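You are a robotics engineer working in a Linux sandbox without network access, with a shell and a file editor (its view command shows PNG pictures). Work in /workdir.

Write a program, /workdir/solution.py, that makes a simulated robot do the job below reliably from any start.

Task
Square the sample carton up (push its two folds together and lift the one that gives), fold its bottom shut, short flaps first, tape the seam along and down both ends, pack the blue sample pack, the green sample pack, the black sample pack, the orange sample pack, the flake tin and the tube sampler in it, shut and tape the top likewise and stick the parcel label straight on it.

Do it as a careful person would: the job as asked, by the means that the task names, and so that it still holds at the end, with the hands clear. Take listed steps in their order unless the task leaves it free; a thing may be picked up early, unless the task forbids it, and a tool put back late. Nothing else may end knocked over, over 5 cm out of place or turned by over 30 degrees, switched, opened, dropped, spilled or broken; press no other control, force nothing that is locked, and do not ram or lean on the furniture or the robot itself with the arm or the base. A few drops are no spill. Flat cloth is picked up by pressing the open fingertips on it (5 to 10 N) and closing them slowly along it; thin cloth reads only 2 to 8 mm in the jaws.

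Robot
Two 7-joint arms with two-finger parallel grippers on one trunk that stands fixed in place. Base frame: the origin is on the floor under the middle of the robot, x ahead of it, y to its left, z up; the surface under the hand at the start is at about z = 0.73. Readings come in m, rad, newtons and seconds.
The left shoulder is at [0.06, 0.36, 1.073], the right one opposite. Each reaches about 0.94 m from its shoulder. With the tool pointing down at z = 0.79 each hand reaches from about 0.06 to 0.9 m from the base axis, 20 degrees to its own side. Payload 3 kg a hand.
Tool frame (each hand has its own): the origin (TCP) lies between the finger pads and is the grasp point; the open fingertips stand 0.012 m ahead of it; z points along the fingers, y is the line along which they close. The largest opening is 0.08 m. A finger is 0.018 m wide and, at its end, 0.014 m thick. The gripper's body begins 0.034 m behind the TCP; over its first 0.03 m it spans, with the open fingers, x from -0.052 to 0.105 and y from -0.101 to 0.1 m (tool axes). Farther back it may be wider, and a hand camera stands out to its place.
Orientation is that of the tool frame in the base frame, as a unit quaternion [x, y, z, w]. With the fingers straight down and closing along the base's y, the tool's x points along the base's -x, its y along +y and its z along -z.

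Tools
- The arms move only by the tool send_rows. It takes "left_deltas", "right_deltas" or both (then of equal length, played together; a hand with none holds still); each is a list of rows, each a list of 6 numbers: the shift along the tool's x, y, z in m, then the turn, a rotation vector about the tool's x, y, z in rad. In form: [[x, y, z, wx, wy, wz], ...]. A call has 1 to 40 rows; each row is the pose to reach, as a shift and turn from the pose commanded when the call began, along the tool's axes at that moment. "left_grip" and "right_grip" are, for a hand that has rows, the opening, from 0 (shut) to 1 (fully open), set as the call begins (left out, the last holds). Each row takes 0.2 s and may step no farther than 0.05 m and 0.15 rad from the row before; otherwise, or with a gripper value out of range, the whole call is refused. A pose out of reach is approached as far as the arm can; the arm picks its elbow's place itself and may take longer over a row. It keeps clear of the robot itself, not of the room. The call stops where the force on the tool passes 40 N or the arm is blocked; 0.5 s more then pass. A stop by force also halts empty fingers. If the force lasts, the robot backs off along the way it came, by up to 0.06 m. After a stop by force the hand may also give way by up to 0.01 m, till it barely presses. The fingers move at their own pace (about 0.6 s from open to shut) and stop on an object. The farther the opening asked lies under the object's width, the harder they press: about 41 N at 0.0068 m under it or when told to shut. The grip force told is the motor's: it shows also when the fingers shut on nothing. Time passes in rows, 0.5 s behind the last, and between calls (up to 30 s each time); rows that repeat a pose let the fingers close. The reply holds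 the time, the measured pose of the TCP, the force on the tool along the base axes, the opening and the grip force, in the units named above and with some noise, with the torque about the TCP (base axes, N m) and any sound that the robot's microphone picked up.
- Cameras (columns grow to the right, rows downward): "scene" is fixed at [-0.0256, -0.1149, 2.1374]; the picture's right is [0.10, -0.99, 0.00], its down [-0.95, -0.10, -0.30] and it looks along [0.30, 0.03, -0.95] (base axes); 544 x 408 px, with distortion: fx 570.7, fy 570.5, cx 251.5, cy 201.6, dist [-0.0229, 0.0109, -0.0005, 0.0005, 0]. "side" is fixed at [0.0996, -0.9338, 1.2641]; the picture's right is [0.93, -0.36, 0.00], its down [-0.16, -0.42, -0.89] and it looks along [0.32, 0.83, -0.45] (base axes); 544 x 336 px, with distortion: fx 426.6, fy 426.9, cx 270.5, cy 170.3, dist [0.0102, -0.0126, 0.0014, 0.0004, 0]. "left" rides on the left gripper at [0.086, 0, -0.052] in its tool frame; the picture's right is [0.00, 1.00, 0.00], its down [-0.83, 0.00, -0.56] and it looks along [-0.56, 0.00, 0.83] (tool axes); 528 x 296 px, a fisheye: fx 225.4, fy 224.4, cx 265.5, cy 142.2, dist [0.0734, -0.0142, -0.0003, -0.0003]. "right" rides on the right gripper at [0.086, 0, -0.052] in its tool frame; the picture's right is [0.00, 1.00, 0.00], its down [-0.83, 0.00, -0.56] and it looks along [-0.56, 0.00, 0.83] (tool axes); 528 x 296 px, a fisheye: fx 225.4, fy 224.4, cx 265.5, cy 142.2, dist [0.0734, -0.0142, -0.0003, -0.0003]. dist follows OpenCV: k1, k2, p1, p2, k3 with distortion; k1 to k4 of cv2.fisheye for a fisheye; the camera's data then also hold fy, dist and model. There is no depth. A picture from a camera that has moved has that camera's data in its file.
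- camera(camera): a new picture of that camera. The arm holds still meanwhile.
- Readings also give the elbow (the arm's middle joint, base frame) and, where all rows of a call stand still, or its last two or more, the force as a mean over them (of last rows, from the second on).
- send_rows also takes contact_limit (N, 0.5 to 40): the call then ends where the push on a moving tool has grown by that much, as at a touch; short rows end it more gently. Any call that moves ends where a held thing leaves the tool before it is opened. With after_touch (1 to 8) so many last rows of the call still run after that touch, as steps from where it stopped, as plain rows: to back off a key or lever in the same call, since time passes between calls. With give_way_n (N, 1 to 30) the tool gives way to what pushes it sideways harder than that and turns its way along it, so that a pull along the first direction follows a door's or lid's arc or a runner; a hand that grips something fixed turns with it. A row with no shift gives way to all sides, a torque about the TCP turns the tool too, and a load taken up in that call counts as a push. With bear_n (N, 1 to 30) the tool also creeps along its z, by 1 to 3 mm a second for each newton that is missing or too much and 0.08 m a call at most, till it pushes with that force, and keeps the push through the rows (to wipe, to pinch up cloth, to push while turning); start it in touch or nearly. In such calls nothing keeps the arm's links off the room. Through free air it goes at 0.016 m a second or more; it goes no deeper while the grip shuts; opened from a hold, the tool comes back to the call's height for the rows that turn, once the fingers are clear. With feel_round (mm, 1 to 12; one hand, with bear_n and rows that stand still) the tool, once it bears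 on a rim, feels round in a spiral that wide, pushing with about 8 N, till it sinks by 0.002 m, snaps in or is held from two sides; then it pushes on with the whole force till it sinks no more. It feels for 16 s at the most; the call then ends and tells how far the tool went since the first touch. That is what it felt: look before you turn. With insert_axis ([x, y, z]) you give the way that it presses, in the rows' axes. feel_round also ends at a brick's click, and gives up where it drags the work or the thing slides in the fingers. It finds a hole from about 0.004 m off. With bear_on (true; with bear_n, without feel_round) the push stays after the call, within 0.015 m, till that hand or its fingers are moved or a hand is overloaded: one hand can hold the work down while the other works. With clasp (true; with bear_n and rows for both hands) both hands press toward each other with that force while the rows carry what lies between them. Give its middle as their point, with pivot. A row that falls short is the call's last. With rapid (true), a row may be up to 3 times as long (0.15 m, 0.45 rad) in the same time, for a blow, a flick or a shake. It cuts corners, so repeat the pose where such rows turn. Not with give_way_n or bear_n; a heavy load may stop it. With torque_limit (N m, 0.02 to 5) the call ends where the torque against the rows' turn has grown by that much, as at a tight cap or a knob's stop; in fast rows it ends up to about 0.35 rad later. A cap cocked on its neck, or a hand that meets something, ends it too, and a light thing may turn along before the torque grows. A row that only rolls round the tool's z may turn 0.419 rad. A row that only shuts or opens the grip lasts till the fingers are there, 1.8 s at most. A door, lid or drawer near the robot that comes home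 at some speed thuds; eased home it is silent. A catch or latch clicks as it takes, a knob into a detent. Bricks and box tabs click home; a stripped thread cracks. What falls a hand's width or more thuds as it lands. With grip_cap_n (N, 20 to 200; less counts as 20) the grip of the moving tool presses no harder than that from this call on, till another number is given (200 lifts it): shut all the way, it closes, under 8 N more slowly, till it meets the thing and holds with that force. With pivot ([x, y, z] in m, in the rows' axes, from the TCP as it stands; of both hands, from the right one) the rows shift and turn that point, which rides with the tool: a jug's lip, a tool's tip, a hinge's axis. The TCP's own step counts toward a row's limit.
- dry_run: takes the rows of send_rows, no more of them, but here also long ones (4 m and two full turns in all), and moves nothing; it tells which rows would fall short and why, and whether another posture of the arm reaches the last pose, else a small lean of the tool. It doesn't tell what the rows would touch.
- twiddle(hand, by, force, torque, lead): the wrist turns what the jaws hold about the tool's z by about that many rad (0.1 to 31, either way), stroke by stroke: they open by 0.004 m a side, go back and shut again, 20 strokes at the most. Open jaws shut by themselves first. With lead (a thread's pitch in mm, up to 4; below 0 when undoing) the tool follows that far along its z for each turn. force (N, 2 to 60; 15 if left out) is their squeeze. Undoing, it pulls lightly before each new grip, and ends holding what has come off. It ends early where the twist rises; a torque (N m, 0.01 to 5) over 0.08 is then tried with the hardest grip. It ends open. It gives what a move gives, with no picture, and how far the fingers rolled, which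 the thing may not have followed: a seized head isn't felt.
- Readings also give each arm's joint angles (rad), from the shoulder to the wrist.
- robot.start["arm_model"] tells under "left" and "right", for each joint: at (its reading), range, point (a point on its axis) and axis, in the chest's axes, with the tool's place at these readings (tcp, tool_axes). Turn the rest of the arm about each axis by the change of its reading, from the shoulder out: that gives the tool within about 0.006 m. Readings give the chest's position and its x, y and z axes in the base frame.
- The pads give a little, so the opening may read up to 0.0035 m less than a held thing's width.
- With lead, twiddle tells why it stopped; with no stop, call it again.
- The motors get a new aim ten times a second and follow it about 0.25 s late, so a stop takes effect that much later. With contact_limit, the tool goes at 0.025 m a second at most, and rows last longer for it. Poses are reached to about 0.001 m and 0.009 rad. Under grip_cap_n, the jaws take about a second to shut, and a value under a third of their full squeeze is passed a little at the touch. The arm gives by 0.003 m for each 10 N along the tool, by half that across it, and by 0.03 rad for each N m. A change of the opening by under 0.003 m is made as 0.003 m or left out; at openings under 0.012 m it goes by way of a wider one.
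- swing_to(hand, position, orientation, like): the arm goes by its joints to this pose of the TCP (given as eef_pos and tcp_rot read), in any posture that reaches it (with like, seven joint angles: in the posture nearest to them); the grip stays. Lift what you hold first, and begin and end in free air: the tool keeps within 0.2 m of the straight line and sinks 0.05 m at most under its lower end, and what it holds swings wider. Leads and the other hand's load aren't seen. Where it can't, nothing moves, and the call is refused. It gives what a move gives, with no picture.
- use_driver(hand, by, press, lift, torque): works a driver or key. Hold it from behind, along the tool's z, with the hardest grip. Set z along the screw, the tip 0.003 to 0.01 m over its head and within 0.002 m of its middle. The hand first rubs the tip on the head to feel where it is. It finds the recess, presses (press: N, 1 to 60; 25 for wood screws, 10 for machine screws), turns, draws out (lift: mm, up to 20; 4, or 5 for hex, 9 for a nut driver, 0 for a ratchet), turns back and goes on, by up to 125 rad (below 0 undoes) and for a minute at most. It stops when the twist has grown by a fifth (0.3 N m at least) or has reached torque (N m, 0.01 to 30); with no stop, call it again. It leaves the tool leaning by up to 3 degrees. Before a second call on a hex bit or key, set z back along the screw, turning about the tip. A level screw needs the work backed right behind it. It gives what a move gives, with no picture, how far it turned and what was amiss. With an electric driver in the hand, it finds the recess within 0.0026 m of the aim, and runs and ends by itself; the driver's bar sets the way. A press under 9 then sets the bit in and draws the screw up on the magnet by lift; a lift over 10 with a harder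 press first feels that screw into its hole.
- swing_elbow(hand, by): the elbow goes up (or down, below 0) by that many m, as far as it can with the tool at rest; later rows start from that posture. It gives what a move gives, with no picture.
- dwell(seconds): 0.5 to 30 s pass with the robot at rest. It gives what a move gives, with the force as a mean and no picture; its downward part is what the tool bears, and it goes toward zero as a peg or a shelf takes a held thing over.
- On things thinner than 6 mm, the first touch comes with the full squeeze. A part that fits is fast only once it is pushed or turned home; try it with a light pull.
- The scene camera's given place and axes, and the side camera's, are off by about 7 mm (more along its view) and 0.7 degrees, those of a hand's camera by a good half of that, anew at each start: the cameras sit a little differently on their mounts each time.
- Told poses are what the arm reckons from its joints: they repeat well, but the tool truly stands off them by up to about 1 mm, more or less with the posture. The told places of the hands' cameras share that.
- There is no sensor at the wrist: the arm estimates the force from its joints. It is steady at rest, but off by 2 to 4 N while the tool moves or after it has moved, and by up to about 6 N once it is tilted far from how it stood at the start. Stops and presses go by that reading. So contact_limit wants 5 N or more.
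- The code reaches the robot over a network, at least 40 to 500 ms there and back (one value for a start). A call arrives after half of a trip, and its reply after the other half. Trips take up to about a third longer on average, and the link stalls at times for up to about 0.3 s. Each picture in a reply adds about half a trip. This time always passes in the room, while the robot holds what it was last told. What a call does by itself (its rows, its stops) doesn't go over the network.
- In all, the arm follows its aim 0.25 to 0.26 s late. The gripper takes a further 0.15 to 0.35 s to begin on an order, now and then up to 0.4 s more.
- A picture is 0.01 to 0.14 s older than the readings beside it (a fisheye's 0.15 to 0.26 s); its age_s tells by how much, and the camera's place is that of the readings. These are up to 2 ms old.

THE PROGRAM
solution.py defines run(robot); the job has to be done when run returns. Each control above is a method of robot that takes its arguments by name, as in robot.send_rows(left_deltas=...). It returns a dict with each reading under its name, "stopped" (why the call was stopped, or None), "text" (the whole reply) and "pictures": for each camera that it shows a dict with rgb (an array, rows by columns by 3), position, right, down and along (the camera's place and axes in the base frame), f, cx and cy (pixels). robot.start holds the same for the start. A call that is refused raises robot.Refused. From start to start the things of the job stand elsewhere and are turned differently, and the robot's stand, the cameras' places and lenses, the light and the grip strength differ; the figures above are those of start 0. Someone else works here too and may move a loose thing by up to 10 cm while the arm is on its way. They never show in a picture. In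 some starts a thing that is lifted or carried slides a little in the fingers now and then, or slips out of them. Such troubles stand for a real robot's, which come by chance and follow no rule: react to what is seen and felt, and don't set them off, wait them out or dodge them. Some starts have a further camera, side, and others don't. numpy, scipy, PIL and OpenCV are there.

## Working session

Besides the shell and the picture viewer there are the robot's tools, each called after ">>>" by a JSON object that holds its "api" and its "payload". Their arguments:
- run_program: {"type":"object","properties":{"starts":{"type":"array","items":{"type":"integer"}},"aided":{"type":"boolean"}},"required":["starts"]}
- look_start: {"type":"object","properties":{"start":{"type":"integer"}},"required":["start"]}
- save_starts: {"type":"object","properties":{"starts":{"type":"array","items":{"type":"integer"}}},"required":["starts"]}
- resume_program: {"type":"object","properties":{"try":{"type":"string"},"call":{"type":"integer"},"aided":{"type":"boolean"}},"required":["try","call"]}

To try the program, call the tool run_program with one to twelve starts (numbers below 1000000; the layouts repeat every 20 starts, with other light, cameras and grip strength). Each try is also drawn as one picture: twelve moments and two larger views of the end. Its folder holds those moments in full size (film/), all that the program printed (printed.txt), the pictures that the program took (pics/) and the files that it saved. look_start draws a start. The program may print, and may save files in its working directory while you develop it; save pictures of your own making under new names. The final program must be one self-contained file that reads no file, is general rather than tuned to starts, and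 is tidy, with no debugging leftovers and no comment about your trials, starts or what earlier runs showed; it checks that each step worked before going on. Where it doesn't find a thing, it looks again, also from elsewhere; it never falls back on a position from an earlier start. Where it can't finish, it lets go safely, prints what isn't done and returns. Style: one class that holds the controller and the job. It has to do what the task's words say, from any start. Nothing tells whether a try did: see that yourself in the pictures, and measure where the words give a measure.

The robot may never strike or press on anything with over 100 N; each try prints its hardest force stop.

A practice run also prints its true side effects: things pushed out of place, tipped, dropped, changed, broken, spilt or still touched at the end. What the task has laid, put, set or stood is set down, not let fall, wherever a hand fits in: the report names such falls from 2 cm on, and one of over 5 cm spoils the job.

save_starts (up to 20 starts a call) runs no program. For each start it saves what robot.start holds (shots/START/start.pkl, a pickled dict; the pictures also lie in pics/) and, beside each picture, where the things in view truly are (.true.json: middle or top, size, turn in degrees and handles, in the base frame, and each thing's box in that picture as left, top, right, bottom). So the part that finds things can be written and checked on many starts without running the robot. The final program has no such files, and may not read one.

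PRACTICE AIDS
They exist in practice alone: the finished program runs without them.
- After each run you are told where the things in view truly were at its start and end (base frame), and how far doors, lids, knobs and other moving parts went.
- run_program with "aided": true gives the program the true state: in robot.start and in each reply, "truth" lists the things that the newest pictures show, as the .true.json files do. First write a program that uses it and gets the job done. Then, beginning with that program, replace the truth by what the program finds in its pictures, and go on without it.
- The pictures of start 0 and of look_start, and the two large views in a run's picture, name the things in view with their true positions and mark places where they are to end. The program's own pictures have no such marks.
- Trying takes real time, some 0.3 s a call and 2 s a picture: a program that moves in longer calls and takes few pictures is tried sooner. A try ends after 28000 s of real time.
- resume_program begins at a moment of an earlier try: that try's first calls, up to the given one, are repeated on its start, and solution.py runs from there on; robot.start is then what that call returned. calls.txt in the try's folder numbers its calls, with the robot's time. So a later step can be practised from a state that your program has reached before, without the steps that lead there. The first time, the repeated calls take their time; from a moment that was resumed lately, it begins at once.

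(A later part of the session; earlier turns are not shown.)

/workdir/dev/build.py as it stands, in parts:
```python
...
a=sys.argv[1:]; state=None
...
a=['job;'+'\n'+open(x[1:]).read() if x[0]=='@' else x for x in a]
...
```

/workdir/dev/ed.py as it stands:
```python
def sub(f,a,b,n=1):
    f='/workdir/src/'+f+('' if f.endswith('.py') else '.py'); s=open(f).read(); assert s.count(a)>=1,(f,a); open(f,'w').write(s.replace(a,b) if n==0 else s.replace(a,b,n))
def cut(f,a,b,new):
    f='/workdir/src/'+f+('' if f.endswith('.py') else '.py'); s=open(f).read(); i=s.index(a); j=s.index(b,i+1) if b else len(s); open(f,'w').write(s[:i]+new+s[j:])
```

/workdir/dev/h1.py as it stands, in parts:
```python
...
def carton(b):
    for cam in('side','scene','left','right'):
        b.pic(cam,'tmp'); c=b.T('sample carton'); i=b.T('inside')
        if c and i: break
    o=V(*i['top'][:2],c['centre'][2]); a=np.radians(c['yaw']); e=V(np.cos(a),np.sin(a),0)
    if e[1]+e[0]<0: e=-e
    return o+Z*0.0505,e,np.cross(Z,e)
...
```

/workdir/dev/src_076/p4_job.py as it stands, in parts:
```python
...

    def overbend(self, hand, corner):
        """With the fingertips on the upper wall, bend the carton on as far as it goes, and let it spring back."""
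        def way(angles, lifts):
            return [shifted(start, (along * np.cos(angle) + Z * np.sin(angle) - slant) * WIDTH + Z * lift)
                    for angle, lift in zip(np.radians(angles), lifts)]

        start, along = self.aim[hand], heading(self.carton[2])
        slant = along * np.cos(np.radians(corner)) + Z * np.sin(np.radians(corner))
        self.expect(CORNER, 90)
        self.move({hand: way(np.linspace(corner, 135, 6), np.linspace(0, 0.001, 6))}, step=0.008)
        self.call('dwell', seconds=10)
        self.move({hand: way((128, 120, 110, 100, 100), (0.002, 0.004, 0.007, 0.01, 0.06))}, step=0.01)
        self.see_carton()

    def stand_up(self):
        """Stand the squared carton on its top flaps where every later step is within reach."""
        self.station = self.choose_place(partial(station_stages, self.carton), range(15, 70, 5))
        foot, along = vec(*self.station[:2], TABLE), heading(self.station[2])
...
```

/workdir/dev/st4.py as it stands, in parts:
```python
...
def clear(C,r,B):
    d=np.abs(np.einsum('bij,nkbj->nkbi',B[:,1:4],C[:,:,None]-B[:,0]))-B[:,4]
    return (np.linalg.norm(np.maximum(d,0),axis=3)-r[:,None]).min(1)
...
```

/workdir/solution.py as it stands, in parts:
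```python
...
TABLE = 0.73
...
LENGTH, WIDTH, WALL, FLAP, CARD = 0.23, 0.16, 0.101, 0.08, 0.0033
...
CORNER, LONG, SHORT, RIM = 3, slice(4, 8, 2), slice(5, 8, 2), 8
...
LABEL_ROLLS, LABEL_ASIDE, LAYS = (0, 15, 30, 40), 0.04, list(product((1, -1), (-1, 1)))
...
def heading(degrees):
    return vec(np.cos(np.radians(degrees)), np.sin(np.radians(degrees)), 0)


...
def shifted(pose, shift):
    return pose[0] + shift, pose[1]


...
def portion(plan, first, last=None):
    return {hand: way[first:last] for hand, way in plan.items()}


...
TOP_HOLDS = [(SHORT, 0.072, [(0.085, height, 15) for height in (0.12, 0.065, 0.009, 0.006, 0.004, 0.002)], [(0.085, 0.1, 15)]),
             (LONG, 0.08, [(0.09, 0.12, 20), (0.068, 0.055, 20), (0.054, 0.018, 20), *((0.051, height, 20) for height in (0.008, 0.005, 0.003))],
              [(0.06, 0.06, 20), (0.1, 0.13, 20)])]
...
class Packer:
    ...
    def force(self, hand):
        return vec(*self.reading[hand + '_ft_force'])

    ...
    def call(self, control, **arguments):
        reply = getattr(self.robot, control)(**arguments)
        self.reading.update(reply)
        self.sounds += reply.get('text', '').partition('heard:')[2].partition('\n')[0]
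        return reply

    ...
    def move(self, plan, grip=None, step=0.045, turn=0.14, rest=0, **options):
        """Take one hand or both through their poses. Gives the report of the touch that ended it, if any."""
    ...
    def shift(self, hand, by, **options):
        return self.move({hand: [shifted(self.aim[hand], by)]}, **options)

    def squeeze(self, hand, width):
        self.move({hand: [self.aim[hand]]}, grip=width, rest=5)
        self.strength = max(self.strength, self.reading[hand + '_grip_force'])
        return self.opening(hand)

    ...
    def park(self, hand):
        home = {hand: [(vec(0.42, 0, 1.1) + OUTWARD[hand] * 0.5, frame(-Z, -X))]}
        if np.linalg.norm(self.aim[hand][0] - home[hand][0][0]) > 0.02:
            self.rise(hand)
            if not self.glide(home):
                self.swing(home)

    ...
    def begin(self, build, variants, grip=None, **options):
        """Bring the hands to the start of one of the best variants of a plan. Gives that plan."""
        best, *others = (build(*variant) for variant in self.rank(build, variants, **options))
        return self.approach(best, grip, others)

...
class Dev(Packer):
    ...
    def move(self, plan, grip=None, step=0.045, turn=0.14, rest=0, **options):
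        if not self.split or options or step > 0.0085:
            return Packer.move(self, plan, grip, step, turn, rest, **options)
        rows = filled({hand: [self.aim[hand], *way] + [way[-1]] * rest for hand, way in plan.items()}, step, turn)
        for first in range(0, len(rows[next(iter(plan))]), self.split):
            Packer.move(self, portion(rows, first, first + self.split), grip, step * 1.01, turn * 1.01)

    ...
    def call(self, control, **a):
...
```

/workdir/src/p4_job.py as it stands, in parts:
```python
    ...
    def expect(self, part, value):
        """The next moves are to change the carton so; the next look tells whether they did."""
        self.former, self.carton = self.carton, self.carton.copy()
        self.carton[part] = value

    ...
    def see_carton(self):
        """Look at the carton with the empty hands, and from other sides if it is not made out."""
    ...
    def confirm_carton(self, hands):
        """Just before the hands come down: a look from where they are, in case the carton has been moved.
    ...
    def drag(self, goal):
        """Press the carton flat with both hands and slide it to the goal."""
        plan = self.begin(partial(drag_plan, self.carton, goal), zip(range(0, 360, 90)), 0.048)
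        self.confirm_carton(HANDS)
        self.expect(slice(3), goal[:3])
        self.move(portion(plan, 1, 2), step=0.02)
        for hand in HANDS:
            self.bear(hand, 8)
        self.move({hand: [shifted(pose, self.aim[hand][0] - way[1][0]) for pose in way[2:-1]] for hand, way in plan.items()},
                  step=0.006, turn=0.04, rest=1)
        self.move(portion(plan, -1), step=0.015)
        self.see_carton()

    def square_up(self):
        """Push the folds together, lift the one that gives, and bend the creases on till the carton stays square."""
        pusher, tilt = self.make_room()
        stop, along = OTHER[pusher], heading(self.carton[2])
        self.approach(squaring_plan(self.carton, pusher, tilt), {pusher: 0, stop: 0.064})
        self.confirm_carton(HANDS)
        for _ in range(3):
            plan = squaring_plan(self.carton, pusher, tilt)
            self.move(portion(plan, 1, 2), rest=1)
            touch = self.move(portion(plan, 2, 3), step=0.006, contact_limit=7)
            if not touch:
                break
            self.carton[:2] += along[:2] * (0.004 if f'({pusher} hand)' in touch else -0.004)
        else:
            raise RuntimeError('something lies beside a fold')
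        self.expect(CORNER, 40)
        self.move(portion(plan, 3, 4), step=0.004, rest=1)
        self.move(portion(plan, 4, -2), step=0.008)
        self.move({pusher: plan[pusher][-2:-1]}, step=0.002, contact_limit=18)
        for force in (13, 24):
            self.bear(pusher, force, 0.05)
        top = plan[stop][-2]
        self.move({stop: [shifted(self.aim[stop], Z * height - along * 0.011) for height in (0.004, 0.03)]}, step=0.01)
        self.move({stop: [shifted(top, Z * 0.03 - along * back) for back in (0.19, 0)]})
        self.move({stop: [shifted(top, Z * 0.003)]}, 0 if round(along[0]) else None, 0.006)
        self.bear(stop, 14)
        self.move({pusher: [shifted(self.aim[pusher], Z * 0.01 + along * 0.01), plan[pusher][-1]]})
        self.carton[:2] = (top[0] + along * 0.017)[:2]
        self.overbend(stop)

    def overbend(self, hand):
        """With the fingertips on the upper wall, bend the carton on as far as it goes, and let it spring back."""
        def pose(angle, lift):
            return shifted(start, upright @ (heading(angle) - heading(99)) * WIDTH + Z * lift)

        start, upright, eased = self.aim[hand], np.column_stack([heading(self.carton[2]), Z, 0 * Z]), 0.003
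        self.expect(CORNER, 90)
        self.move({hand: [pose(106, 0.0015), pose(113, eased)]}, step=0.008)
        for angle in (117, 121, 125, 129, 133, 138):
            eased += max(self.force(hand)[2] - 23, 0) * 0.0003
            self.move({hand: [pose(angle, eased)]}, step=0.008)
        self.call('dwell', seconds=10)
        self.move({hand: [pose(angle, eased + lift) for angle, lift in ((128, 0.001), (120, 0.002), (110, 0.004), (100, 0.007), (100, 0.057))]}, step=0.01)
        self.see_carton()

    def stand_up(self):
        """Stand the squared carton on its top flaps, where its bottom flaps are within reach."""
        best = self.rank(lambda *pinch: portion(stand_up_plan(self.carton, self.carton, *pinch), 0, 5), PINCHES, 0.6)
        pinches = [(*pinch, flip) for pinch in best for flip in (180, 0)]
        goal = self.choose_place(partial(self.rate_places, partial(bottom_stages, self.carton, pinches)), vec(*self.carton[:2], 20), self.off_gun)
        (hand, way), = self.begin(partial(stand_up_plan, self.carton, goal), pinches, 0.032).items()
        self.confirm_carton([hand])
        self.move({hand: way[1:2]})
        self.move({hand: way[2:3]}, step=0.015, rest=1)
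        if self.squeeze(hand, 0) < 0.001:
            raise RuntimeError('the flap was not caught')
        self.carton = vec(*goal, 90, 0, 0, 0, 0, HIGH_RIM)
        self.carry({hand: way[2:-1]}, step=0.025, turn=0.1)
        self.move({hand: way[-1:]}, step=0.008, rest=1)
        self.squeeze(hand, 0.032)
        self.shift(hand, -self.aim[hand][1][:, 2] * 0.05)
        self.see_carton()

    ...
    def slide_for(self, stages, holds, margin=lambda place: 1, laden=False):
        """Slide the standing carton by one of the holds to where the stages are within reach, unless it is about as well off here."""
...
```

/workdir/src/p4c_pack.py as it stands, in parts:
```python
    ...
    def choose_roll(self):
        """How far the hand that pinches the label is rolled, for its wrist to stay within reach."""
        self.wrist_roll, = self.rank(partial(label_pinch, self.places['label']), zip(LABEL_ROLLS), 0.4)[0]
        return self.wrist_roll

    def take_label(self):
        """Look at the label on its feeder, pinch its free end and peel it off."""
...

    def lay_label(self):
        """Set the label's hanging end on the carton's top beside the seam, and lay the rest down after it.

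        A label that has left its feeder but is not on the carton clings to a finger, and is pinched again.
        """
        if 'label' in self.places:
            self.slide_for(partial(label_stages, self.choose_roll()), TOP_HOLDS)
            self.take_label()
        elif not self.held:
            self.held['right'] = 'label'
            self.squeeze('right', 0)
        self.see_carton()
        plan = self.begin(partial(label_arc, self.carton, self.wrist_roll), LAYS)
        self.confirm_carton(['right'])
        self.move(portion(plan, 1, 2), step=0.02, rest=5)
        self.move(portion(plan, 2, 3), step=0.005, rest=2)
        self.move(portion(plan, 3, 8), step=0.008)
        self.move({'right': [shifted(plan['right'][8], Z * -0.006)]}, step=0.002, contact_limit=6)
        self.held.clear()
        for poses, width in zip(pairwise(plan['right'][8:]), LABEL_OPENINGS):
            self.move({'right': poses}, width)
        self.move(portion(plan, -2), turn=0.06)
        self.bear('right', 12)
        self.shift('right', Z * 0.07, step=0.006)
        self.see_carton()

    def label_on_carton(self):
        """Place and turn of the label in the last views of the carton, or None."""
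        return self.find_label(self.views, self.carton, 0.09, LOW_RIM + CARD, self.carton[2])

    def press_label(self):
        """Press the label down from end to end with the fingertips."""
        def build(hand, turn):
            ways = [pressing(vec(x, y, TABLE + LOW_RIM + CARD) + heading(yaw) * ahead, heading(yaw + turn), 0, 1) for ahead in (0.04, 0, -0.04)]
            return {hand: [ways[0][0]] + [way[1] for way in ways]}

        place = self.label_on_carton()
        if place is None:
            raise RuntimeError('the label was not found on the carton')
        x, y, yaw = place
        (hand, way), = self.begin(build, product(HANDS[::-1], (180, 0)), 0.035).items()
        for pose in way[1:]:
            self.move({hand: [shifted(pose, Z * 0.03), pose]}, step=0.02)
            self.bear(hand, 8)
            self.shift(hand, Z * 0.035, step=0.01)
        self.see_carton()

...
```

```bash
cd /workdir; for r in 154 155 127; do echo "=== $r"; grep "^gun \|^rank (array\|PLACES\|RESULT\|TROUBLE\|NOT W\|^label\|close_on_gun" runs/090_start$r/log.txt | cut -c1-200 | head -34; done; for r in 154 127; do sed -n '/PLACES/,$p' runs/090_start$r/log.txt | grep -v "^elbow\|^rank\|^carton" | sed 's/c=\[.*label=/label=/; s/ r p\[/ [/' | paste -s -d' ' | sed 's/#/\n#/g' | sed 's/  */ /g; s/lay_label//' | cut -c1-150 | sed -n '8,46p' | grep "label="; done; grep -B12 TROUBLE runs/090_start149/log.txt | cut -c1-150
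```

```text
=== 154
gun [ 0.5265 -0.2807  5.6286] 0.833 0.842
label [ 0.4516 -0.4489  0.5275] 0.902 0.683
gun [ 0.5284 -0.2788  4.4864] 0.801 0.903
#15 24s close_on_gun<draw_gun<<module>  r p[ 0.4423 -0.3111  0.8102] F[-3.5 -0.8  0.1] o0.0480 
#16 26s close_on_gun<draw_gun<<module>  r p[ 0.4427 -0.3117  0.7759] F[-3.1 -0.9 -0.1] o0.0480 
#17 28s squeeze<close_on_gun<draw_gun  r p[ 0.4428 -0.3114  0.7761] F[-2.3 -0.9  0.1] o0.0219 
gun [ 0.5269 -0.3028  4.7322] 0.832 0.904
gun [ 0.5277 -0.303   4.5706] 0.816 0.93
rank (array([ 0.5277, -0.243 ,  4.5706]),) [0.5147 0.5467 0.5792 0.6119]
rank (array([ 0.5277, -0.243 ,  4.5706]),) [0.5147]
#26 41s close_on_gun<draw_gun<take_gun  r p[ 0.4414 -0.3364  0.8109] F[-3.3 -1.7  0.3] o0.0480 
#27 43s close_on_gun<draw_gun<take_gun  r p[ 0.4419 -0.3355  0.7757] F[-2.2 -0.8  0.5] o0.0480 
#28 46s squeeze<close_on_gun<draw_gun  r p[ 0.4418 -0.3353  0.776 ] F[-2.3 -0.7  1.3] o0.0219 
gun [ 0.5274 -0.2454  3.1619] 0.82 0.944
#34 58s close_on_gun<take_gun<gun  r p[ 0.4517 -0.2758  0.7978] F[-2.2 -1.8 -0.7] o0.0480 
#35 60s close_on_gun<take_gun<gun  r p[ 0.4608 -0.2752  0.7565] F[-2.9 -2.6 -0.8] o0.0480 
#36 63s squeeze<close_on_gun<take_gun  r p[ 0.4608 -0.2754  0.7566] F[-2.7 -2.9 -0.5] o0.0219 
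PLACES {'board': array([0.4262, 0.2987, 1.8275]), 'gun': array([ 0.5277, -0.243 ,  4.5706]), 'label': array([ 0.4516, -0.4489,  0.5275]), 'leaflet': array([ 0.6793,  0.046 , -8.825 ]), 'gun stand': ar
label [ 0.4556 -0.4529  0.5066] 0.893 0.986
label [ 0.4246 -0.4599 42.1236] 0.078 0.028
label [  0.4129  -0.071  -43.9568] 0.549 0.128
NOT WORKED laying the label on
label [  0.4112  -0.0674 -45.3358] 0.549 0.105
NOT WORKED laying the label on
label [  0.4123  -0.0676 -43.7521] 0.552 0.105
NOT WORKED laying the label on
label [  0.4113  -0.0673 -45.2595] 0.552 0.09
NOT WORKED laying the label on
label [  0.411   -0.066  -43.1337] 0.553 0.135
NOT WORKED laying the label on
label [  0.4123  -0.0676 -44.0303] 0.554 0.09
NOT WORKED laying the label on
label [  0.4117  -0.0668 -43.6128] 0.553 0.143
NOT WORKED laying the label on
=== 155
gun [ 0.5432 -0.236  -3.1804] 0.833 0.776
label [ 0.4941 -0.4139  0.1911] 0.908 0.751
gun [ 0.5393 -0.2353 -3.621 ] 0.83 0.986
rank (array([ 0.5393, -0.2153, -3.621 ]),) [0.5962 0.63   0.6598 0.6086]
rank (array([ 0.5393, -0.2153, -3.621 ]),) [0.596]
#15 23s close_on_gun<draw_gun<take_gun  r p[ 0.4489 -0.2553  0.8108] F[ 0.9 -0.2  1.7] o0.0480 
#16 26s close_on_gun<draw_gun<take_gun  r p[ 0.4492 -0.2551  0.7757] F[0.7 0.9 1.8] o0.0480 
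#17 28s squeeze<close_on_gun<draw_gun  r p[ 0.4492 -0.2552  0.7759] F[ 0.3 -0.1  3.1] o0.0220 
gun [ 0.5385 -0.2182 -2.9891] 0.832 1.0
#23 38s close_on_gun<take_gun<gun  r p[ 0.4601 -0.2397  0.7989] F[0.  0.4 0.9] o0.0480 
#24 40s close_on_gun<take_gun<gun  r p[ 0.4692 -0.2401  0.7565] F[-0.6 -0.4  0.7] o0.0480 
#25 43s squeeze<close_on_gun<take_gun  r p[ 0.469  -0.2402  0.7567] F[ 1.  -0.3  1.2] o0.0220 
PLACES {'board': array([ 0.4938,  0.3561, -1.5148]), 'gun': array([ 0.5393, -0.2153, -3.621 ]), 'label': array([ 0.4941, -0.4139,  0.1911]), 'leaflet': array([0.7001, 0.0682, 3.9659]), 'gun stand': ar
label [ 0.4947 -0.4088 -0.7084] 0.906 0.986
label [ 0.4658 -0.4182 45.877 ] 0.106 0.015
label [ 0.4929 -0.0865 -2.0348] 0.813 1.0
label [ 0.4929 -0.0865 -2.0348] 0.813 1.0
RESULT [ 0.4929 -0.0865 -2.0348] [ 0.4966 -0.0525  0.4928]
label [ 0.4929 -0.0865 -2.0348] 0.813 1.0
label [ 0.4934 -0.0856 -1.8354] 0.812 1.0
label [ 0.4934 -0.0856 -1.8354] 0.812 1.0
RESULT [ 0.4934 -0.0856 -1.8354] [ 0.4966 -0.0525  0.4928]
PLACES {'board': array([ 0.4938,  0.3561, -1.5148]), 'gun': array([ 0.5393, -0.2153, -3.621 ]), 'leaflet': array([0.7001, 0.0682, 3.9659]), 'gun stand': array([ 0.5393, -0.2153, -3.621 ]), 'gun home':
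=== 127
gun [ 0.4759 -0.2383 -0.1482] 0.821 0.67
label [ 0.506  -0.4054 -2.1678] 0.906 0.616
gun [ 0.4783 -0.2373 -1.5052] 0.826 0.971
rank (array([ 0.4883, -0.2373, -1.5052]),) [0.4087 0.4031 0.3711 0.445 ]
rank (array([ 0.4883, -0.2373, -1.5052]),) [0.4087 0.2664]
#15 20s close_on_gun<draw_gun<take_gun  r p[ 0.3894 -0.2611  0.8106] F[2.1 0.  0.4] o0.0480 
#16 22s close_on_gun<draw_gun<take_gun  r p[ 0.3897 -0.2607  0.7757] F[ 0.1 -0.8  0. ] o0.0480 
#17 24s squeeze<close_on_gun<draw_gun  r p[ 0.3896 -0.2608  0.7757] F[-0.4 -2.   2.1] o0.0218 
gun [ 0.4878 -0.2359 -1.5238] 0.824 0.971
#23 33s close_on_gun<take_gun<gun  r p[ 0.4105 -0.2595  0.7993] F[ 0.3  0.  -0.6] o0.0479 
#24 35s close_on_gun<take_gun<gun  r p[ 0.4191 -0.2603  0.7572] F[ 0.5  1.  -1.4] o0.0479 
#25 38s squeeze<close_on_gun<take_gun  r p[ 0.4189 -0.2603  0.7573] F[ 2.1  0.4 -0.7] o0.0218 
TROUBLE gun stopped in row 9 (right hand): the held thing left the tool; the commanded pose is now the measured one
gun [ 0.488  -0.2851 14.9571] 0.83 0.765
gun [ 0.487  -0.2867 15.8741] 0.828 0.984
rank (array([ 0.4883, -0.2373, -1.5052]),) [0.4087]
#36 54s close_on_gun<draw_gun<take_gun  r p[ 0.4089 -0.335   0.8109] F[ 0.9  0.1 -0.9] o0.0480 
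#37 57s close_on_gun<draw_gun<take_gun  r p[ 0.4091 -0.3352  0.7759] F[ 0.8  0.  -0.5] o0.0480 
#38 59s squeeze<close_on_gun<draw_gun  r p[ 0.4091 -0.3354  0.7759] F[ 0.7 -0.1 -0.3] o0.0218 
gun [ 0.4886 -0.2358 -1.4485] 0.829 0.971
#44 70s close_on_gun<take_gun<put_gun_back  r p[ 0.4103 -0.2594  0.7992] F[-0.3  1.1 -0.6] o0.0479 
#45 72s close_on_gun<take_gun<put_gun_back  r p[ 0.4194 -0.2593  0.7567] F[-0.9  0.4 -0.1] o0.0479 
#46 75s squeeze<close_on_gun<take_gun  r p[ 0.4193 -0.2595  0.7569] F[-1.3  0.1  2. ] o0.0218 
NOT WORKED gun
gun [ 0.4906 -0.2355 -1.2935] 0.828 0.957
rank (array([ 0.4883, -0.2373, -1.5052]),) [0.4087 0.4031 0.3711 0.445 ]
rank (array([ 0.4906, -0.2355, -1.2935]),) [0.4197 0.4087]
#65 114s close_on_gun<take_gun<gun  r p[ 0.4125 -0.2597  0.7988] F[0.9 0.  0.3] o0.0479 
#66 117s close_on_gun<take_gun<gun  r p[ 0.421  -0.2602  0.7564] F[ 0.4 -0.3 -0.4] o0.0479 
#67 119s squeeze<close_on_gun<take_gun  r p[ 0.4208 -0.2604  0.7565] F[ 1.1 -2.3  3.4] o0.0218 
PLACES {'board': array([ 0.4419,  0.3504, -0.0952]), 'gun': array([ 0.4883, -0.2373, -1.5052]), 'label': array([ 0.506 , -0.4054, -2.1678]), 'leaflet': array([ 0.6548,  0.0027, -2.0276]), 'gun stand':
label [ 0.5115 -0.4082 -3.103 ] 0.924 0.818
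label [ 0.4831 -0.4181 45.8441] 0.09 0.03
label [  0.4591  -0.0725 -15.3827] 0.772 1.0
#55 114s glide<approach<begin [ 0.428 -0.2382 0.993 ] F[-2.3 -2.7 -2.2] o0.0801 T label=[0.476,-0.219,0.946],12.0,82 
#56 114s picture<look<<module> right T label=[0.478,-0.221,0.945],29.0,89 
#57 114s picture<<module> right T label=[0.477,-0.221,0.945],26.0,88 
#58 117s squeeze< [ 0.428 -0.2372 0.9929] F[-1.7 -2.9 -2.4] o0.0000 T label=[0.467,-0.226,0.956],0.0,89 
#59 121s glide<approach<begin l p[ 0.3615 -0.0013 0.9932] F[ 0.6 -1.5 1. ] o0.0801 T label=[0.463,-0.227,0.953],0.0,89 
#60 121s picture<look<see left T label=[0.463,-0.227,0.952],0.0,89 
#61 123s glide<rise<park l p[ 0.3615 -0.0002 1.0798] F[ 0.3 -2. -1.1] o0.0801 T label=[0.461,-0.227,0.951],0.0,90 
#62 127s glide<park<approach l p[0.4197 0.5004 1.0993] F[-1. -0.7 0.1] o0.0801 T label=[0.458,-0.226,0.949],0.0,90 
#63 128s glide<approach<begin [ 0.3981 -0.1469 0.9459] F[-1.8 -2.1 0.3] o0.0000 T label=[0.402,-0.12,0.894],9.0,74 
#64 131s  [ 0.3993 -0.1468 0.8654] F[-0.8 -0.8 1.7] o0.0000 T label=[0.406,-0.142,0.811],9.0,97 
#65 134s  [ 0.3992 -0.1469 0.8434] F[-1.5 -1.3 0.6] o0.0000 T label=[0.402,-0.121,0.797],9.0,75 
#66 137s  [ 0.4562 -0.1466 0.781 ] F[-1.4 -0.4 0.7] o0.0000 T label=[0.425,-0.109,0.798],5.0,93 
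#67 140s  [ 0.4563 -0.1467 0.7637] F[-1.3 -1. 1.9] o0.0000 T label=[0.425,-0.107,0.797],1.0,96 
#68 142s  [ 0.4502 -0.1467 0.7721] F[-1.9 -1. 0.5] o0.0141 T label=[0.431,-0.105,0.794],-25.0,110 
#69 143s  [ 0.4459 -0.1473 0.7733] F[-2.1 -1.4 0.8] o0.0219 T label=[0.43,-0.106,0.795],-23.0,107 
#70 145s  [ 0.4421 -0.1468 0.7747] F[-2. -1.6 1. ] o0.0309 T label=[0.429,-0.106,0.795],-21.0,105 
#71 146s  [ 0.4387 -0.1464 0.7765] F[-2. -1.5 0.7] o0.0390 T label=[0.427,-0.107,0.796],-18.0,104 
#72 148s  [ 0.4338 -0.1465 0.778 ] F[-1.7 -1.2 0.1] o0.0480 T label=[0.426,-0.107,0.796],-15.0,102 
#73 149s  [ 0.4302 -0.1469 0.7794] F[-1.4 -0.8 -0.4] o0.0561 T label=[0.425,-0.108,0.796],-12.0,101 
#74 152s  [ 0.4225 -0.1463 0.7646] F[-0.4 0. -1. ] o0.0561 T label=[0.416,-0.112,0.794],-4.0,109 
#75 155s bear< [ 0.423 -0.1462 0.7598] F[-1.6 -2.6 11.2] o0.0558 T label=[0.416,-0.111,0.793],-4.0,110 
#76 158s  [ 0.4217 -0.1465 0.8248] F[-1.1 -0.3 -2.3] o0.0561 T label=[0.415,-0.091,0.783],-2.0,131 
#77 161s glide<rise<park [ 0.4176 -0.1475 1.0752] F[-2.4 -0.9 -0.3] o0.0561 T label=[0.416,-0.067,0.742],-2.0,178 
#82 152s squeeze<take_label<<module> [ 0.4751 -0.4094 0.8315] F[ 3.5 -0.9 -1. ] o0.0004 T label=[0.519,-0.408,0.822],-93.0,3 
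#83 157s take_label<<module> [ 0.5082 -0.4106 0.9842] F[ 0.2 -0.5 0.2] o0.0004 T label=[0.531,-0.408,0.942],-93.0,63 
#84 157s picture<take_label<<module> right T label=[0.531,-0.408,0.941],-93.0,63 label [ 0.4831 -0.4181 45.8441] 0.09 0.03 
#85 160s squeeze<release<<module> [ 0.5081 -0.4105 0.9842] F[-0.1 -0.2 0.1] o0.0562 T label=[0.508,-0.407,0.925],-93.0,63 
#86 165s glide<approach<begin [ 0.4192 -0.159 0.9911] F[ 2. -1. 0.9] o0.0800 T label=[0.456,-0.173,0.943],60.0,89 
#87 165s picture<look<<module> right T label=[0.456,-0.173,0.943],60.0,90 
#88 165s picture<<module> right T label=[0.456,-0.174,0.943],60.0,90 
#89 168s squeeze< [ 0.4192 -0.1592 0.9913] F[ 2.2 -1.1 1. ] o0.0004 T label=[0.421,-0.154,0.943],60.0,90 
#94 179s glide<approach<begin [ 0.454 -0.0863 0.9461] F[-0.6 -0.6 -1. ] o0.0004 T label=[0.44,-0.092,0.9],89.0,75 
#95 182s  [ 0.4529 -0.0852 0.8667] F[ 0.3 -0.8 -1.2] o0.0004 T label=[0.439,-0.091,0.821],90.0,75 
#96 184s  [ 0.4528 -0.0849 0.8445] F[ 0.8 -0.4 -0.8] o0.0004 T label=[0.436,-0.091,0.799],90.0,71 
#97 188s  [ 0.5092 -0.0869 0.7819] F[ 0.5 -1.5 -0.7] o0.0004 T label=[0.468,-0.09,0.768],89.0,17 
#99 192s  [ 0.5035 -0.0875 0.7714] F[ 1.6 0.1 -2.4] o0.0144 T in=[0.447,0.112,0.813] label=[0.461,-0.082,0.762],79.0,15 
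#100 193s  [ 0.4991 -0.0875 0.773 ] F[ 1.3 -0.1 -2.3] o0.0224 T label=[0.46,-0.081,0.762],77.0,18 
#101 194s  [ 0.4955 -0.0873 0.7738] F[ 1.3 -0.1 -2.1] o0.0304 T label=[0.46,-0.081,0.762],77.0,17 
#102 196s  [ 0.4918 -0.0866 0.7758] F[ 1.6 -0.5 -1.5] o0.0394 T label=[0.46,-0.08,0.762],77.0,18 
#104 199s  [ 0.4843 -0.0863 0.7784] F[ 2.2 -0.9 -1.1] o0.0564 T label=[0.461,-0.08,0.762],77.0,17 
#105 201s  [ 0.4764 -0.0861 0.7635] F[ 0.6 -1.5 0.5] o0.0562 T in=[0.446,0.109,0.817] label=[0.455,-0.076,0.759],74.0,14 
#106 204s bear< [ 0.4766 -0.0858 0.7619] F[-1.6 -4.8 13.4] o0.0562 T label=[0.454,-0.076,0.758],74.0,7 
#107 208s  [ 0.4757 -0.0865 0.8271] F[-0.5 0.4 -0.7] o0.0564 T in=[0.447,0.112,0.813] label=[0.461,-0.076,0.743],74.0,0 
#117 234s bear<press_label [ 0.498 -0.0831 0.7534] F[-2.5 -1.2 7.5] o0.0350 T in=[0.446,0.109,0.817] label=[0.461,-0.077,0.741],75.0,2 
#118 235s press_label [ 0.4981 -0.0835 0.7845] F[ 1.1 -0.6 0.1] o0.0354 T in=[0.446,0.112,0.813] label=[0.461,-0.076,0.743],75.0,0 
#120 240s bear<press_label [ 0.4587 -0.0724 0.7542] F[-1.3 -2.5 8.4] o0.0350 T in=[0.446,0.11,0.817] label=[0.461,-0.076,0.741],75.0,2 
#22 44s square_up  l p[0.6257 0.0198 0.9202] F[-0.1  1.6 -2. ] o0.0640 r p[ 0.627  -0.1239  0.904 ] F[-4.2 -4.4 25. ] o0.0000 
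      T in=[0.586,0.02,0.813]
#23 48s bear<square_up  l p[0.6264 0.0187 0.9094] F[-3.   3.5 13.9] o0.0643 r p[ 0.627  -0.1254  0.9038] F[-3.9 -5.8 24.1] o0.0000 
      T lw=82 rw=82
#24 49s square_up  l p[0.6265 0.0163 0.9091] F[-1.9 -3.8 15.3] o0.0643 r p[ 0.6206 -0.1786  0.9778] F[-1.4 -0.9 -1.4] o0.0000 
      T lw=81 rw=81
#25 52s overbend<square_up  l p[0.6269 0.0561 0.9101] F[-10.1   2.1  34.2] o0.0643 
      T lw=95 rw=95 c=[0.631,0.02,0.732],-90.0,0
#26 53s overbend<square_up  l p[0.6271 0.0678 0.9086] F[-9.9  4.2 35.2] o0.0643 
      T lw=100 rw=100
#27 54s overbend<square_up  l p[0.6286 0.0696 0.9095] F[-0.9  3.1  7.2] o0.0640 stopped in row 2 (left hand): the force on the tool passed its limit a
      T lw=98 rw=98 c=[0.632,0.022,0.732],-90.0,0 in=[0.587,0.022,0.813]
TROUBLE squaring the carton up stopped in row 2 (left hand): the force on the tool passed its limit at 40 N (the readings are from after the stop); th
```

```bash
cd /workdir; sed -n '/PLACES/,$p' runs/090_start155/log.txt | grep -v "^elbow\|^rank\|^carton" | sed 's/c=\[.*label=/label=/; s/ r p\[/ [/' | paste -s -d' ' | sed 's/#/\n#/g' | sed 's/  */ /g; s/lay_label//' | cut -c1-170 | sed -n '17,32p'; head -5 runs/090_start155/calls.txt | cut -c1-300; cat > /tmp/e2.py <<'EOF'
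exec(open('/workdir/dev/ed.py').read())
cut('p4c_pack.py', '''        """Set the label's hanging end on the carton''', "        self.confirm_carton(['right'])\n        self.move(portion(plan, 1, 2), step=0.02, rest=5)", '''        """Set the label's hanging end on the carton's top beside the seam, and lay the rest down after it.

        The hand shuts again as soon as it is lifted: should the label still cling to a finger, it is thus held for another go.
        """
        if 'label' in self.places:
            self.slide_for(partial(label_stages, self.choose_roll()), TOP_HOLDS)
            self.take_label()
        self.see_carton()
        plan = self.begin(partial(label_arc, self.carton, self.wrist_roll), LAYS, 0)
''')
sub('p4c_pack.py', "contact_limit=6)\n        self.held.clear()\n", "contact_limit=6)\n")
sub('p4c_pack.py', """        self.shift('right', Z * 0.07, step=0.006)
""", """        self.shift('right', Z * 0.08, step=0.006)
        self.squeeze('right', 0)
        self.park('right')
""")
sub('p4c_pack.py', """        place = self.label_on_carton()
        if place is None:
            raise RuntimeError('the label was not found on the carton')""", """        self.held.clear()
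        place = self.label_on_carton()
        if place is None:
            self.see_carton()
            raise RuntimeError('the label was not found on the carton')""")
sub('p4c_pack.py', "            self.see_carton()\n            raise RuntimeError('the label was not found on the carton')", "            raise RuntimeError('the label was not found on the carton')")
sub('p4_job.py', "        top = plan[stop][-2]\n", "        top, corner = plan[stop][-2], 92 if self.aim[pusher][0][2] > TABLE + WIDTH else 99\n")
sub('p4_job.py', "self.overbend(stop)", "self.overbend(stop, corner)")
cut('p4_job.py', "    def overbend(self, hand):", "    def stand_up(self):", '''    def overbend(self, hand, corner):
        """With the fingertips on the upper wall, bend the carton on from this angle as far as it goes, and let it spring back."""
        def pose(angle, lift):
            return shifted(start, upright @ (heading(corner + angle) - heading(corner)) * WIDTH + Z * lift)

        start, upright, eased = self.aim[hand], np.column_stack([heading(self.carton[2]), Z, 0 * Z]), 0.003
        self.expect(CORNER, 90)
        self.move({hand: [pose(7, 0.0015), pose(14, eased)]}, step=0.008)
        for angle in (18, 22, 26, 30, 34, 39):
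            eased += max(self.force(hand)[2] - 23, 0) * 0.0003
            self.move({hand: [pose(angle, eased)]}, step=0.008)
        self.call('dwell', seconds=10)
        way_back = ((29, 0.001), (21, 0.002), (11, 0.004), (1, 0.007), (1, 0.057))
        self.move({hand: [pose(angle, eased + lift) for angle, lift in way_back]}, step=0.01)
        self.see_carton()

''')
EOF
python3 /tmp/e2.py; sed -n '/def take_label/,$p' src/p4c_pack.py | sed -n '12,60p'; python3 dev/build.py; python3 -m pyflakes solution.py 2>&1 | head; python3 - <<'EOF'
import re,ast
s=open('/workdir/solution.py').read(); t=ast.parse(s)
names=[n.name for n in ast.walk(t) if isinstance(n,ast.FunctionDef)]+[x.id for n in t.body if isinstance(n,ast.Assign) for tt in n.targets for x in ast.walk(tt) if isinstance(x,ast.Name)]+re.findall(r'self\.(\w+)',s)
print([n for n in set(names) if len(re.findall(r'\b'+n+r'\b',s))<2])
for f in ast.walk(t):
    if isinstance(f,ast.FunctionDef):
        st={x.id for x in ast.walk(f) if isinstance(x,ast.Name) and isinstance(x.ctx,ast.Store)}|{a.arg for a in f.args.args}; ld={x.id for x in ast.walk(f) if isinstance(x,ast.Name) and isinstance(x.ctx,ast.Load)}
        if st-ld-{'_','self'}: print(f.name, st-ld-{'_','self'})
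print(len(s.splitlines()), max(map(len,s.splitlines())), sum(len(l)>140 for l in s.splitlines()), 'note' in s)
EOF
```

```text
#49 102s swing<approach<begin [ 0.4675 -0.0897 0.9456] F[-0.7 -0.1 0.7] o0.0002 T label=[0.454,-0.092,0.895],91.0,75 
#50 103s approach<begin< [ 0.4684 -0.0903 0.9455] F[-1. 0.2 -0.2] o0.0002 
#51 105s  [ 0.468 -0.0904 0.8651] F[-1.6 -0.2 1.1] o0.0002 T label=[0.454,-0.092,0.814],91.0,75 
#52 108s  [ 0.4683 -0.0902 0.8435] F[ 0.5 -0.8 0.6] o0.0004 T label=[0.451,-0.092,0.796],91.0,54 
#53 111s  [ 0.5247 -0.0899 0.7806] F[0.2 1.8 1.9] o0.0004 T label=[0.482,-0.092,0.764],91.0,9 
#54 113s  [ 0.5253 -0.0901 0.7719] F[-0.8 1. 2. ] o0.0004 stopped in row 7 (right hand): the force on the tool changed by as much as was asked; the commanded pose now lie
#55 115s  [ 0.5203 -0.0888 0.7718] F[1.2 0.6 0.8] o0.0143 T in=[0.453,0.119,0.813] label=[0.483,-0.087,0.76],88.0,0 
#56 117s  [ 0.5152 -0.089 0.7737] F[ 1.4 0.7 -0.3] o0.0224 T label=[0.482,-0.087,0.76],88.0,0 
#57 118s  [ 0.5122 -0.0885 0.7747] F[ 0.7 0.8 -0.9] o0.0304 T label=[0.483,-0.087,0.76],88.0,0 
#58 120s  [ 0.5078 -0.0891 0.7763] F[ 0.3 -0.2 0.5] o0.0394 T label=[0.482,-0.087,0.76],88.0,0 
#59 121s  [ 0.5047 -0.0885 0.7776] F[ 0.3 -0.4 0.8] o0.0473 T label=[0.483,-0.087,0.76],88.0,0 
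#60 123s  [ 0.5 -0.0884 0.7791] F[ 1. -0.1 -0.3] o0.0563 
#61 126s  [ 0.4928 -0.0895 0.7652] F[ 0.9 -0.4 1.1] o0.0563 T in=[0.454,0.118,0.815] label=[0.477,-0.087,0.761],88.0,1 
#62 129s bear< [ 0.4926 -0.0894 0.7611] F[-1.4 -2. 12.6] o0.0563 T in=[0.454,0.116,0.817] label=[0.477,-0.088,0.759],88.0,2 
#63 132s  [ 0.4923 -0.0884 0.8278] F[ 0.3 0.3 -1.7] o0.0563 T in=[0.454,0.119,0.813] label=[0.492,-0.087,0.743],88.0,0 
#64 134s glide<rise<park [ 0.49 -0.0875 1.0768] F[-0.2 -0.1 -0.4] o0.0563 
1 2.6 s send_rows
2 2.9 s camera
3 3.3 s camera
4 6.5 s send_rows
5 6.8 s camera
        self.approach(plan, 0.04)
        self.move(portion(plan, 1, 2), step=0.02, rest=1)
        self.move(portion(plan, 2, 3), step=0.008, rest=1)
        self.move(portion(plan, 3, 5), step=0.005, rest=1)
        self.held['right'], self.way_back = 'label', plan['right'][:3:-1]
        del self.places['label']
        with suppress(RuntimeError):
            self.squeeze('right', 0)
        self.move(portion(plan, 5), 0, 0.008)
        if self.find_label([self.picture('right')], place, 0.03) is not None:
            self.held, self.places['label'] = {}, place
            raise RuntimeError('the label was not caught')

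    def lay_label(self):
        """Set the label's hanging end on the carton's top beside the seam, and lay the rest down after it.

        The hand shuts again as soon as it is lifted: should the label still cling to a finger, it is thus held for another go.
        """
        if 'label' in self.places:
            self.slide_for(partial(label_stages, self.choose_roll()), TOP_HOLDS)
            self.take_label()
        self.see_carton()
        plan = self.begin(partial(label_arc, self.carton, self.wrist_roll), LAYS, 0)
        self.confirm_carton(['right'])
        self.move(portion(plan, 1, 2), step=0.02, rest=5)
        self.move(portion(plan, 2, 3), step=0.005, rest=2)
        self.move(portion(plan, 3, 8), step=0.008)
        self.move({'right': [shifted(plan['right'][8], Z * -0.006)]}, step=0.002, contact_limit=6)
        for poses, width in zip(pairwise(plan['right'][8:]), LABEL_OPENINGS):
            self.move({'right': poses}, width)
        self.move(portion(plan, -2), turn=0.06)
        self.bear('right', 12)
        self.shift('right', Z * 0.08, step=0.006)
        self.squeeze('right', 0)
        self.park('right')
        self.see_carton()

    def label_on_carton(self):
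        """Place and turn of the label in the last views of the carton, or None."""
        return self.find_label(self.views, self.carton, 0.09, LOW_RIM + CARD, self.carton[2])

    def press_label(self):
        """Press the label down from end to end with the fingertips."""
        def build(hand, turn):
            ways = [pressing(vec(x, y, TABLE + LOW_RIM + CARD) + heading(yaw) * ahead, heading(yaw + turn), 0, 1) for ahead in (0.04, 0, -0.04)]
            return {hand: [ways[0][0]] + [way[1] for way in ways]}

        self.held.clear()
        place = self.label_on_carton()
python3.13: No module named pyflakes
['__init__']
2069 175 15 False
```

```bash
cd /workdir; awk 'length>140 {print FILENAME":"FNR": "$0}' src/*.py; cat src/p2_see.py | sed -n '1,60p'
```

```text
src/p0b_ways.py:13:     return joined(hands(lying, 0.1 + WIDTH * np.sin(np.radians(lying[CORNER])), 0.008), *(hands(place, 0.008) for place in np.linspace(lying, goal, 4)[1:]), hands(goal, 0.06))
src/p0b_ways.py:34:     standing = [at_tips(root + along * (stop + push) + Z * lift, lean(-along, 5 * part, -along)) for push, lift, part in zip(press, lifts, parts)]
src/p0b_ways.py:37:     ways = pushing + [shifted(pushing[-1], Z * -0.047), shifted(pushing[-1], Z * 0.09 + along * 0.06)], standing + [top, shifted(top, -along * 0.09 - Z * 0.045)]
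src/p0b_ways.py:75:              (LONG, 0.08, [(0.09, 0.12, 20), (0.068, 0.055, 20), (0.054, 0.018, 20), *((0.051, height, 20) for height in (0.008, 0.005, 0.003))],
src/p1_move.py:85:         """How far from awkward the postures are: 0 at worst, 1 is plenty. Other joints make up for one at its end, but not for the elbow."""
src/p3_find.py:91:         top = vec(*place[:2], foot + size[2]) + np.array(list(product(*np.outer(size[:2], np.linspace(-0.45, 0.45, 12)), [0]))) @ spin(Z, -place[2])
src/p3_find.py:109:         rolls = [vec(*place[:2], GUN_LEVEL + 0.02) + ring * (1, side, 1) @ spin(Z, -place[2] - turn) for side in (-1, 1) for turn in (0, 180)]
src/p4_job.py:15:             fit = partial(self.fit, views, self.brown, carton_shape, spread=(0.02, 0.02, 5, 0.01), reaches=(9, 6, 4, 3, 2, 2), calibrate=True)
src/p4_job.py:39:         self.things['gun'] = np.array([*roll, level_block(*(gun - spin(Z, gun[2]) @ (0.04, 0.026, 0))[:2], gun[2], TABLE, (0.3, 0.04, 0.045))])
src/p4_job.py:55:         grid = np.array([*product(board[0] + np.arange(-0.075, 0.08, 0.025), np.arange(board[1] - 0.21, gun[1] + 0.14, -0.025), range(-20, 95, 10))])
src/p4_job.py:110:                 rivals += [np.where(flap, self.former, self.carton) for flap in np.diag(np.abs(self.former - self.carton) > 45)[4:] if flap.any()]
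src/p4_job.py:221:         goal = self.choose_place(partial(self.rate_places, partial(bottom_stages, self.carton, pinches)), vec(*self.carton[:2], 20), self.off_gun)
src/p4b_tape.py:53:         way = self.begin(lambda pitch: {'right': [gun_nip(spot, pitch, height) for spot, height in ((place, 0.035), (place, 0), (goal, 0), (goal, 0.05))]},
src/p4c_pack.py:172:             ways = [pressing(vec(x, y, TABLE + LOW_RIM + CARD) + heading(yaw) * ahead, heading(yaw + turn), 0, 1) for ahead in (0.04, 0, -0.04)]
src/p6_run.py:32:                 self.move({hand: raised(hand, shifted(pose, away), 0, 0.06)}, None if hand in self.held else min(self.opening(hand) + 0.015, 0.08), 0.01)
    # ------------------------------------------------------------------ seeing

    def read_picture(self, name, picture):
        """A picture with its colours told from the table top's, and a mask of what is free to see."""
        rgb = cv2.GaussianBlur(picture['rgb'].astype(np.float32), (0, 0), 0.6)
        log = np.log(rgb + 8)
        hue = np.dstack([log[..., 0] - log[..., 1], log[..., 2] - log[..., 1]])
        rows, columns = np.indices(hue.shape[:2])
        free = np.ones(hue.shape[:2], bool)
        if name in HANDS:
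            aside, below = np.abs(columns - picture['cx']), rows - picture['cy']
            fingers = (below > 0.26 * picture['f']) & (aside > (self.opening(name) - 0.01) * 4.8 * picture['f'])
            if self.reading[name + '_grip_force'] > 1.5 and self.opening(name) > 0.04:
                fingers |= (below > -0.2 * picture['f']) & (aside < 0.42 * picture['f'])
            free = ~fingers & (np.hypot(aside, below) < 1.12 * picture['f'])
        green = free & (np.abs(hue - (-0.16, -0.11)) < (0.11, 0.13)).all(2) & (rgb[..., 1] > 45)
        if green.mean() > 0.06 or name not in self.table_hue:
            self.table_hue[name] = np.median(hue[green], 0) if green.any() else vec(-0.16, -0.11)
        level = np.median(rgb[..., 1][green]) if green.any() else 110
        return dict(picture, name=name, free=free, hue=(hue - self.table_hue[name]).astype(np.float32),
                    light=log[..., 1] - np.float32(np.log(level + 8)), brightest=np.log(263 / (level + 8)))

    def camera_pose(self, view, mount=None):
        """A camera's place and axes, put right by what is known of how it sits on its mount."""
        mount = self.mount.get(view['name'], np.zeros(6)) if mount is None else mount
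        axes = np.column_stack([view['right'], view['down'], view['along']])
        return view['position'] + axes @ mount[:3], axes @ Rotation.from_rotvec(mount[3:]).as_matrix()

    def project(self, view, points, mount=None):
        eye, axes = self.camera_pose(view, mount)
        x, y, z = np.moveaxis((points - eye) @ axes, -1, 0)
        k = view['dist']
        if view.get('model') == 'fisheye':
            radius = np.hypot(x, y) + 1e-12
            angle = np.minimum(np.arctan2(radius, z), 1.5)
            scale = angle * np.polyval([*k[3::-1], 1], angle ** 2) / radius
        else:
            z = np.maximum(z, 0.01)
            scale = np.polyval([k[1], k[0], 1], (x * x + y * y) / z ** 2) / z
        return np.stack([view['cx'] + view['f'] * x * scale, view['cy'] + view['fy'] * y * scale], -1)

    @staticmethod
    def sample(image, pixels):
        flat = pixels.reshape(-1, pixels.shape[-2], 2).astype(np.float32)
        values = cv2.remap(image.astype(np.float32), flat, None, cv2.INTER_LINEAR)
        return values.reshape(pixels.shape[:-1] + image.shape[2:])

    def values_at(self, views, measure, points):
        """A measure of the pictures at points in the room, and whether any picture shows them."""
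        total = seen = 0
        for view in views:
            pixels = self.project(view, points)
            free = self.sample(view['free'], pixels) > 0.99
            total, seen = total + free * self.sample(measure(view), pixels), seen + free
        return total / np.maximum(seen, 1), seen > 0

    @staticmethod
    def hued(view, hue, spread):
        return np.exp(-((view['hue'] - np.float32(hue)) ** 2).sum(2) / (2 * spread ** 2))
```

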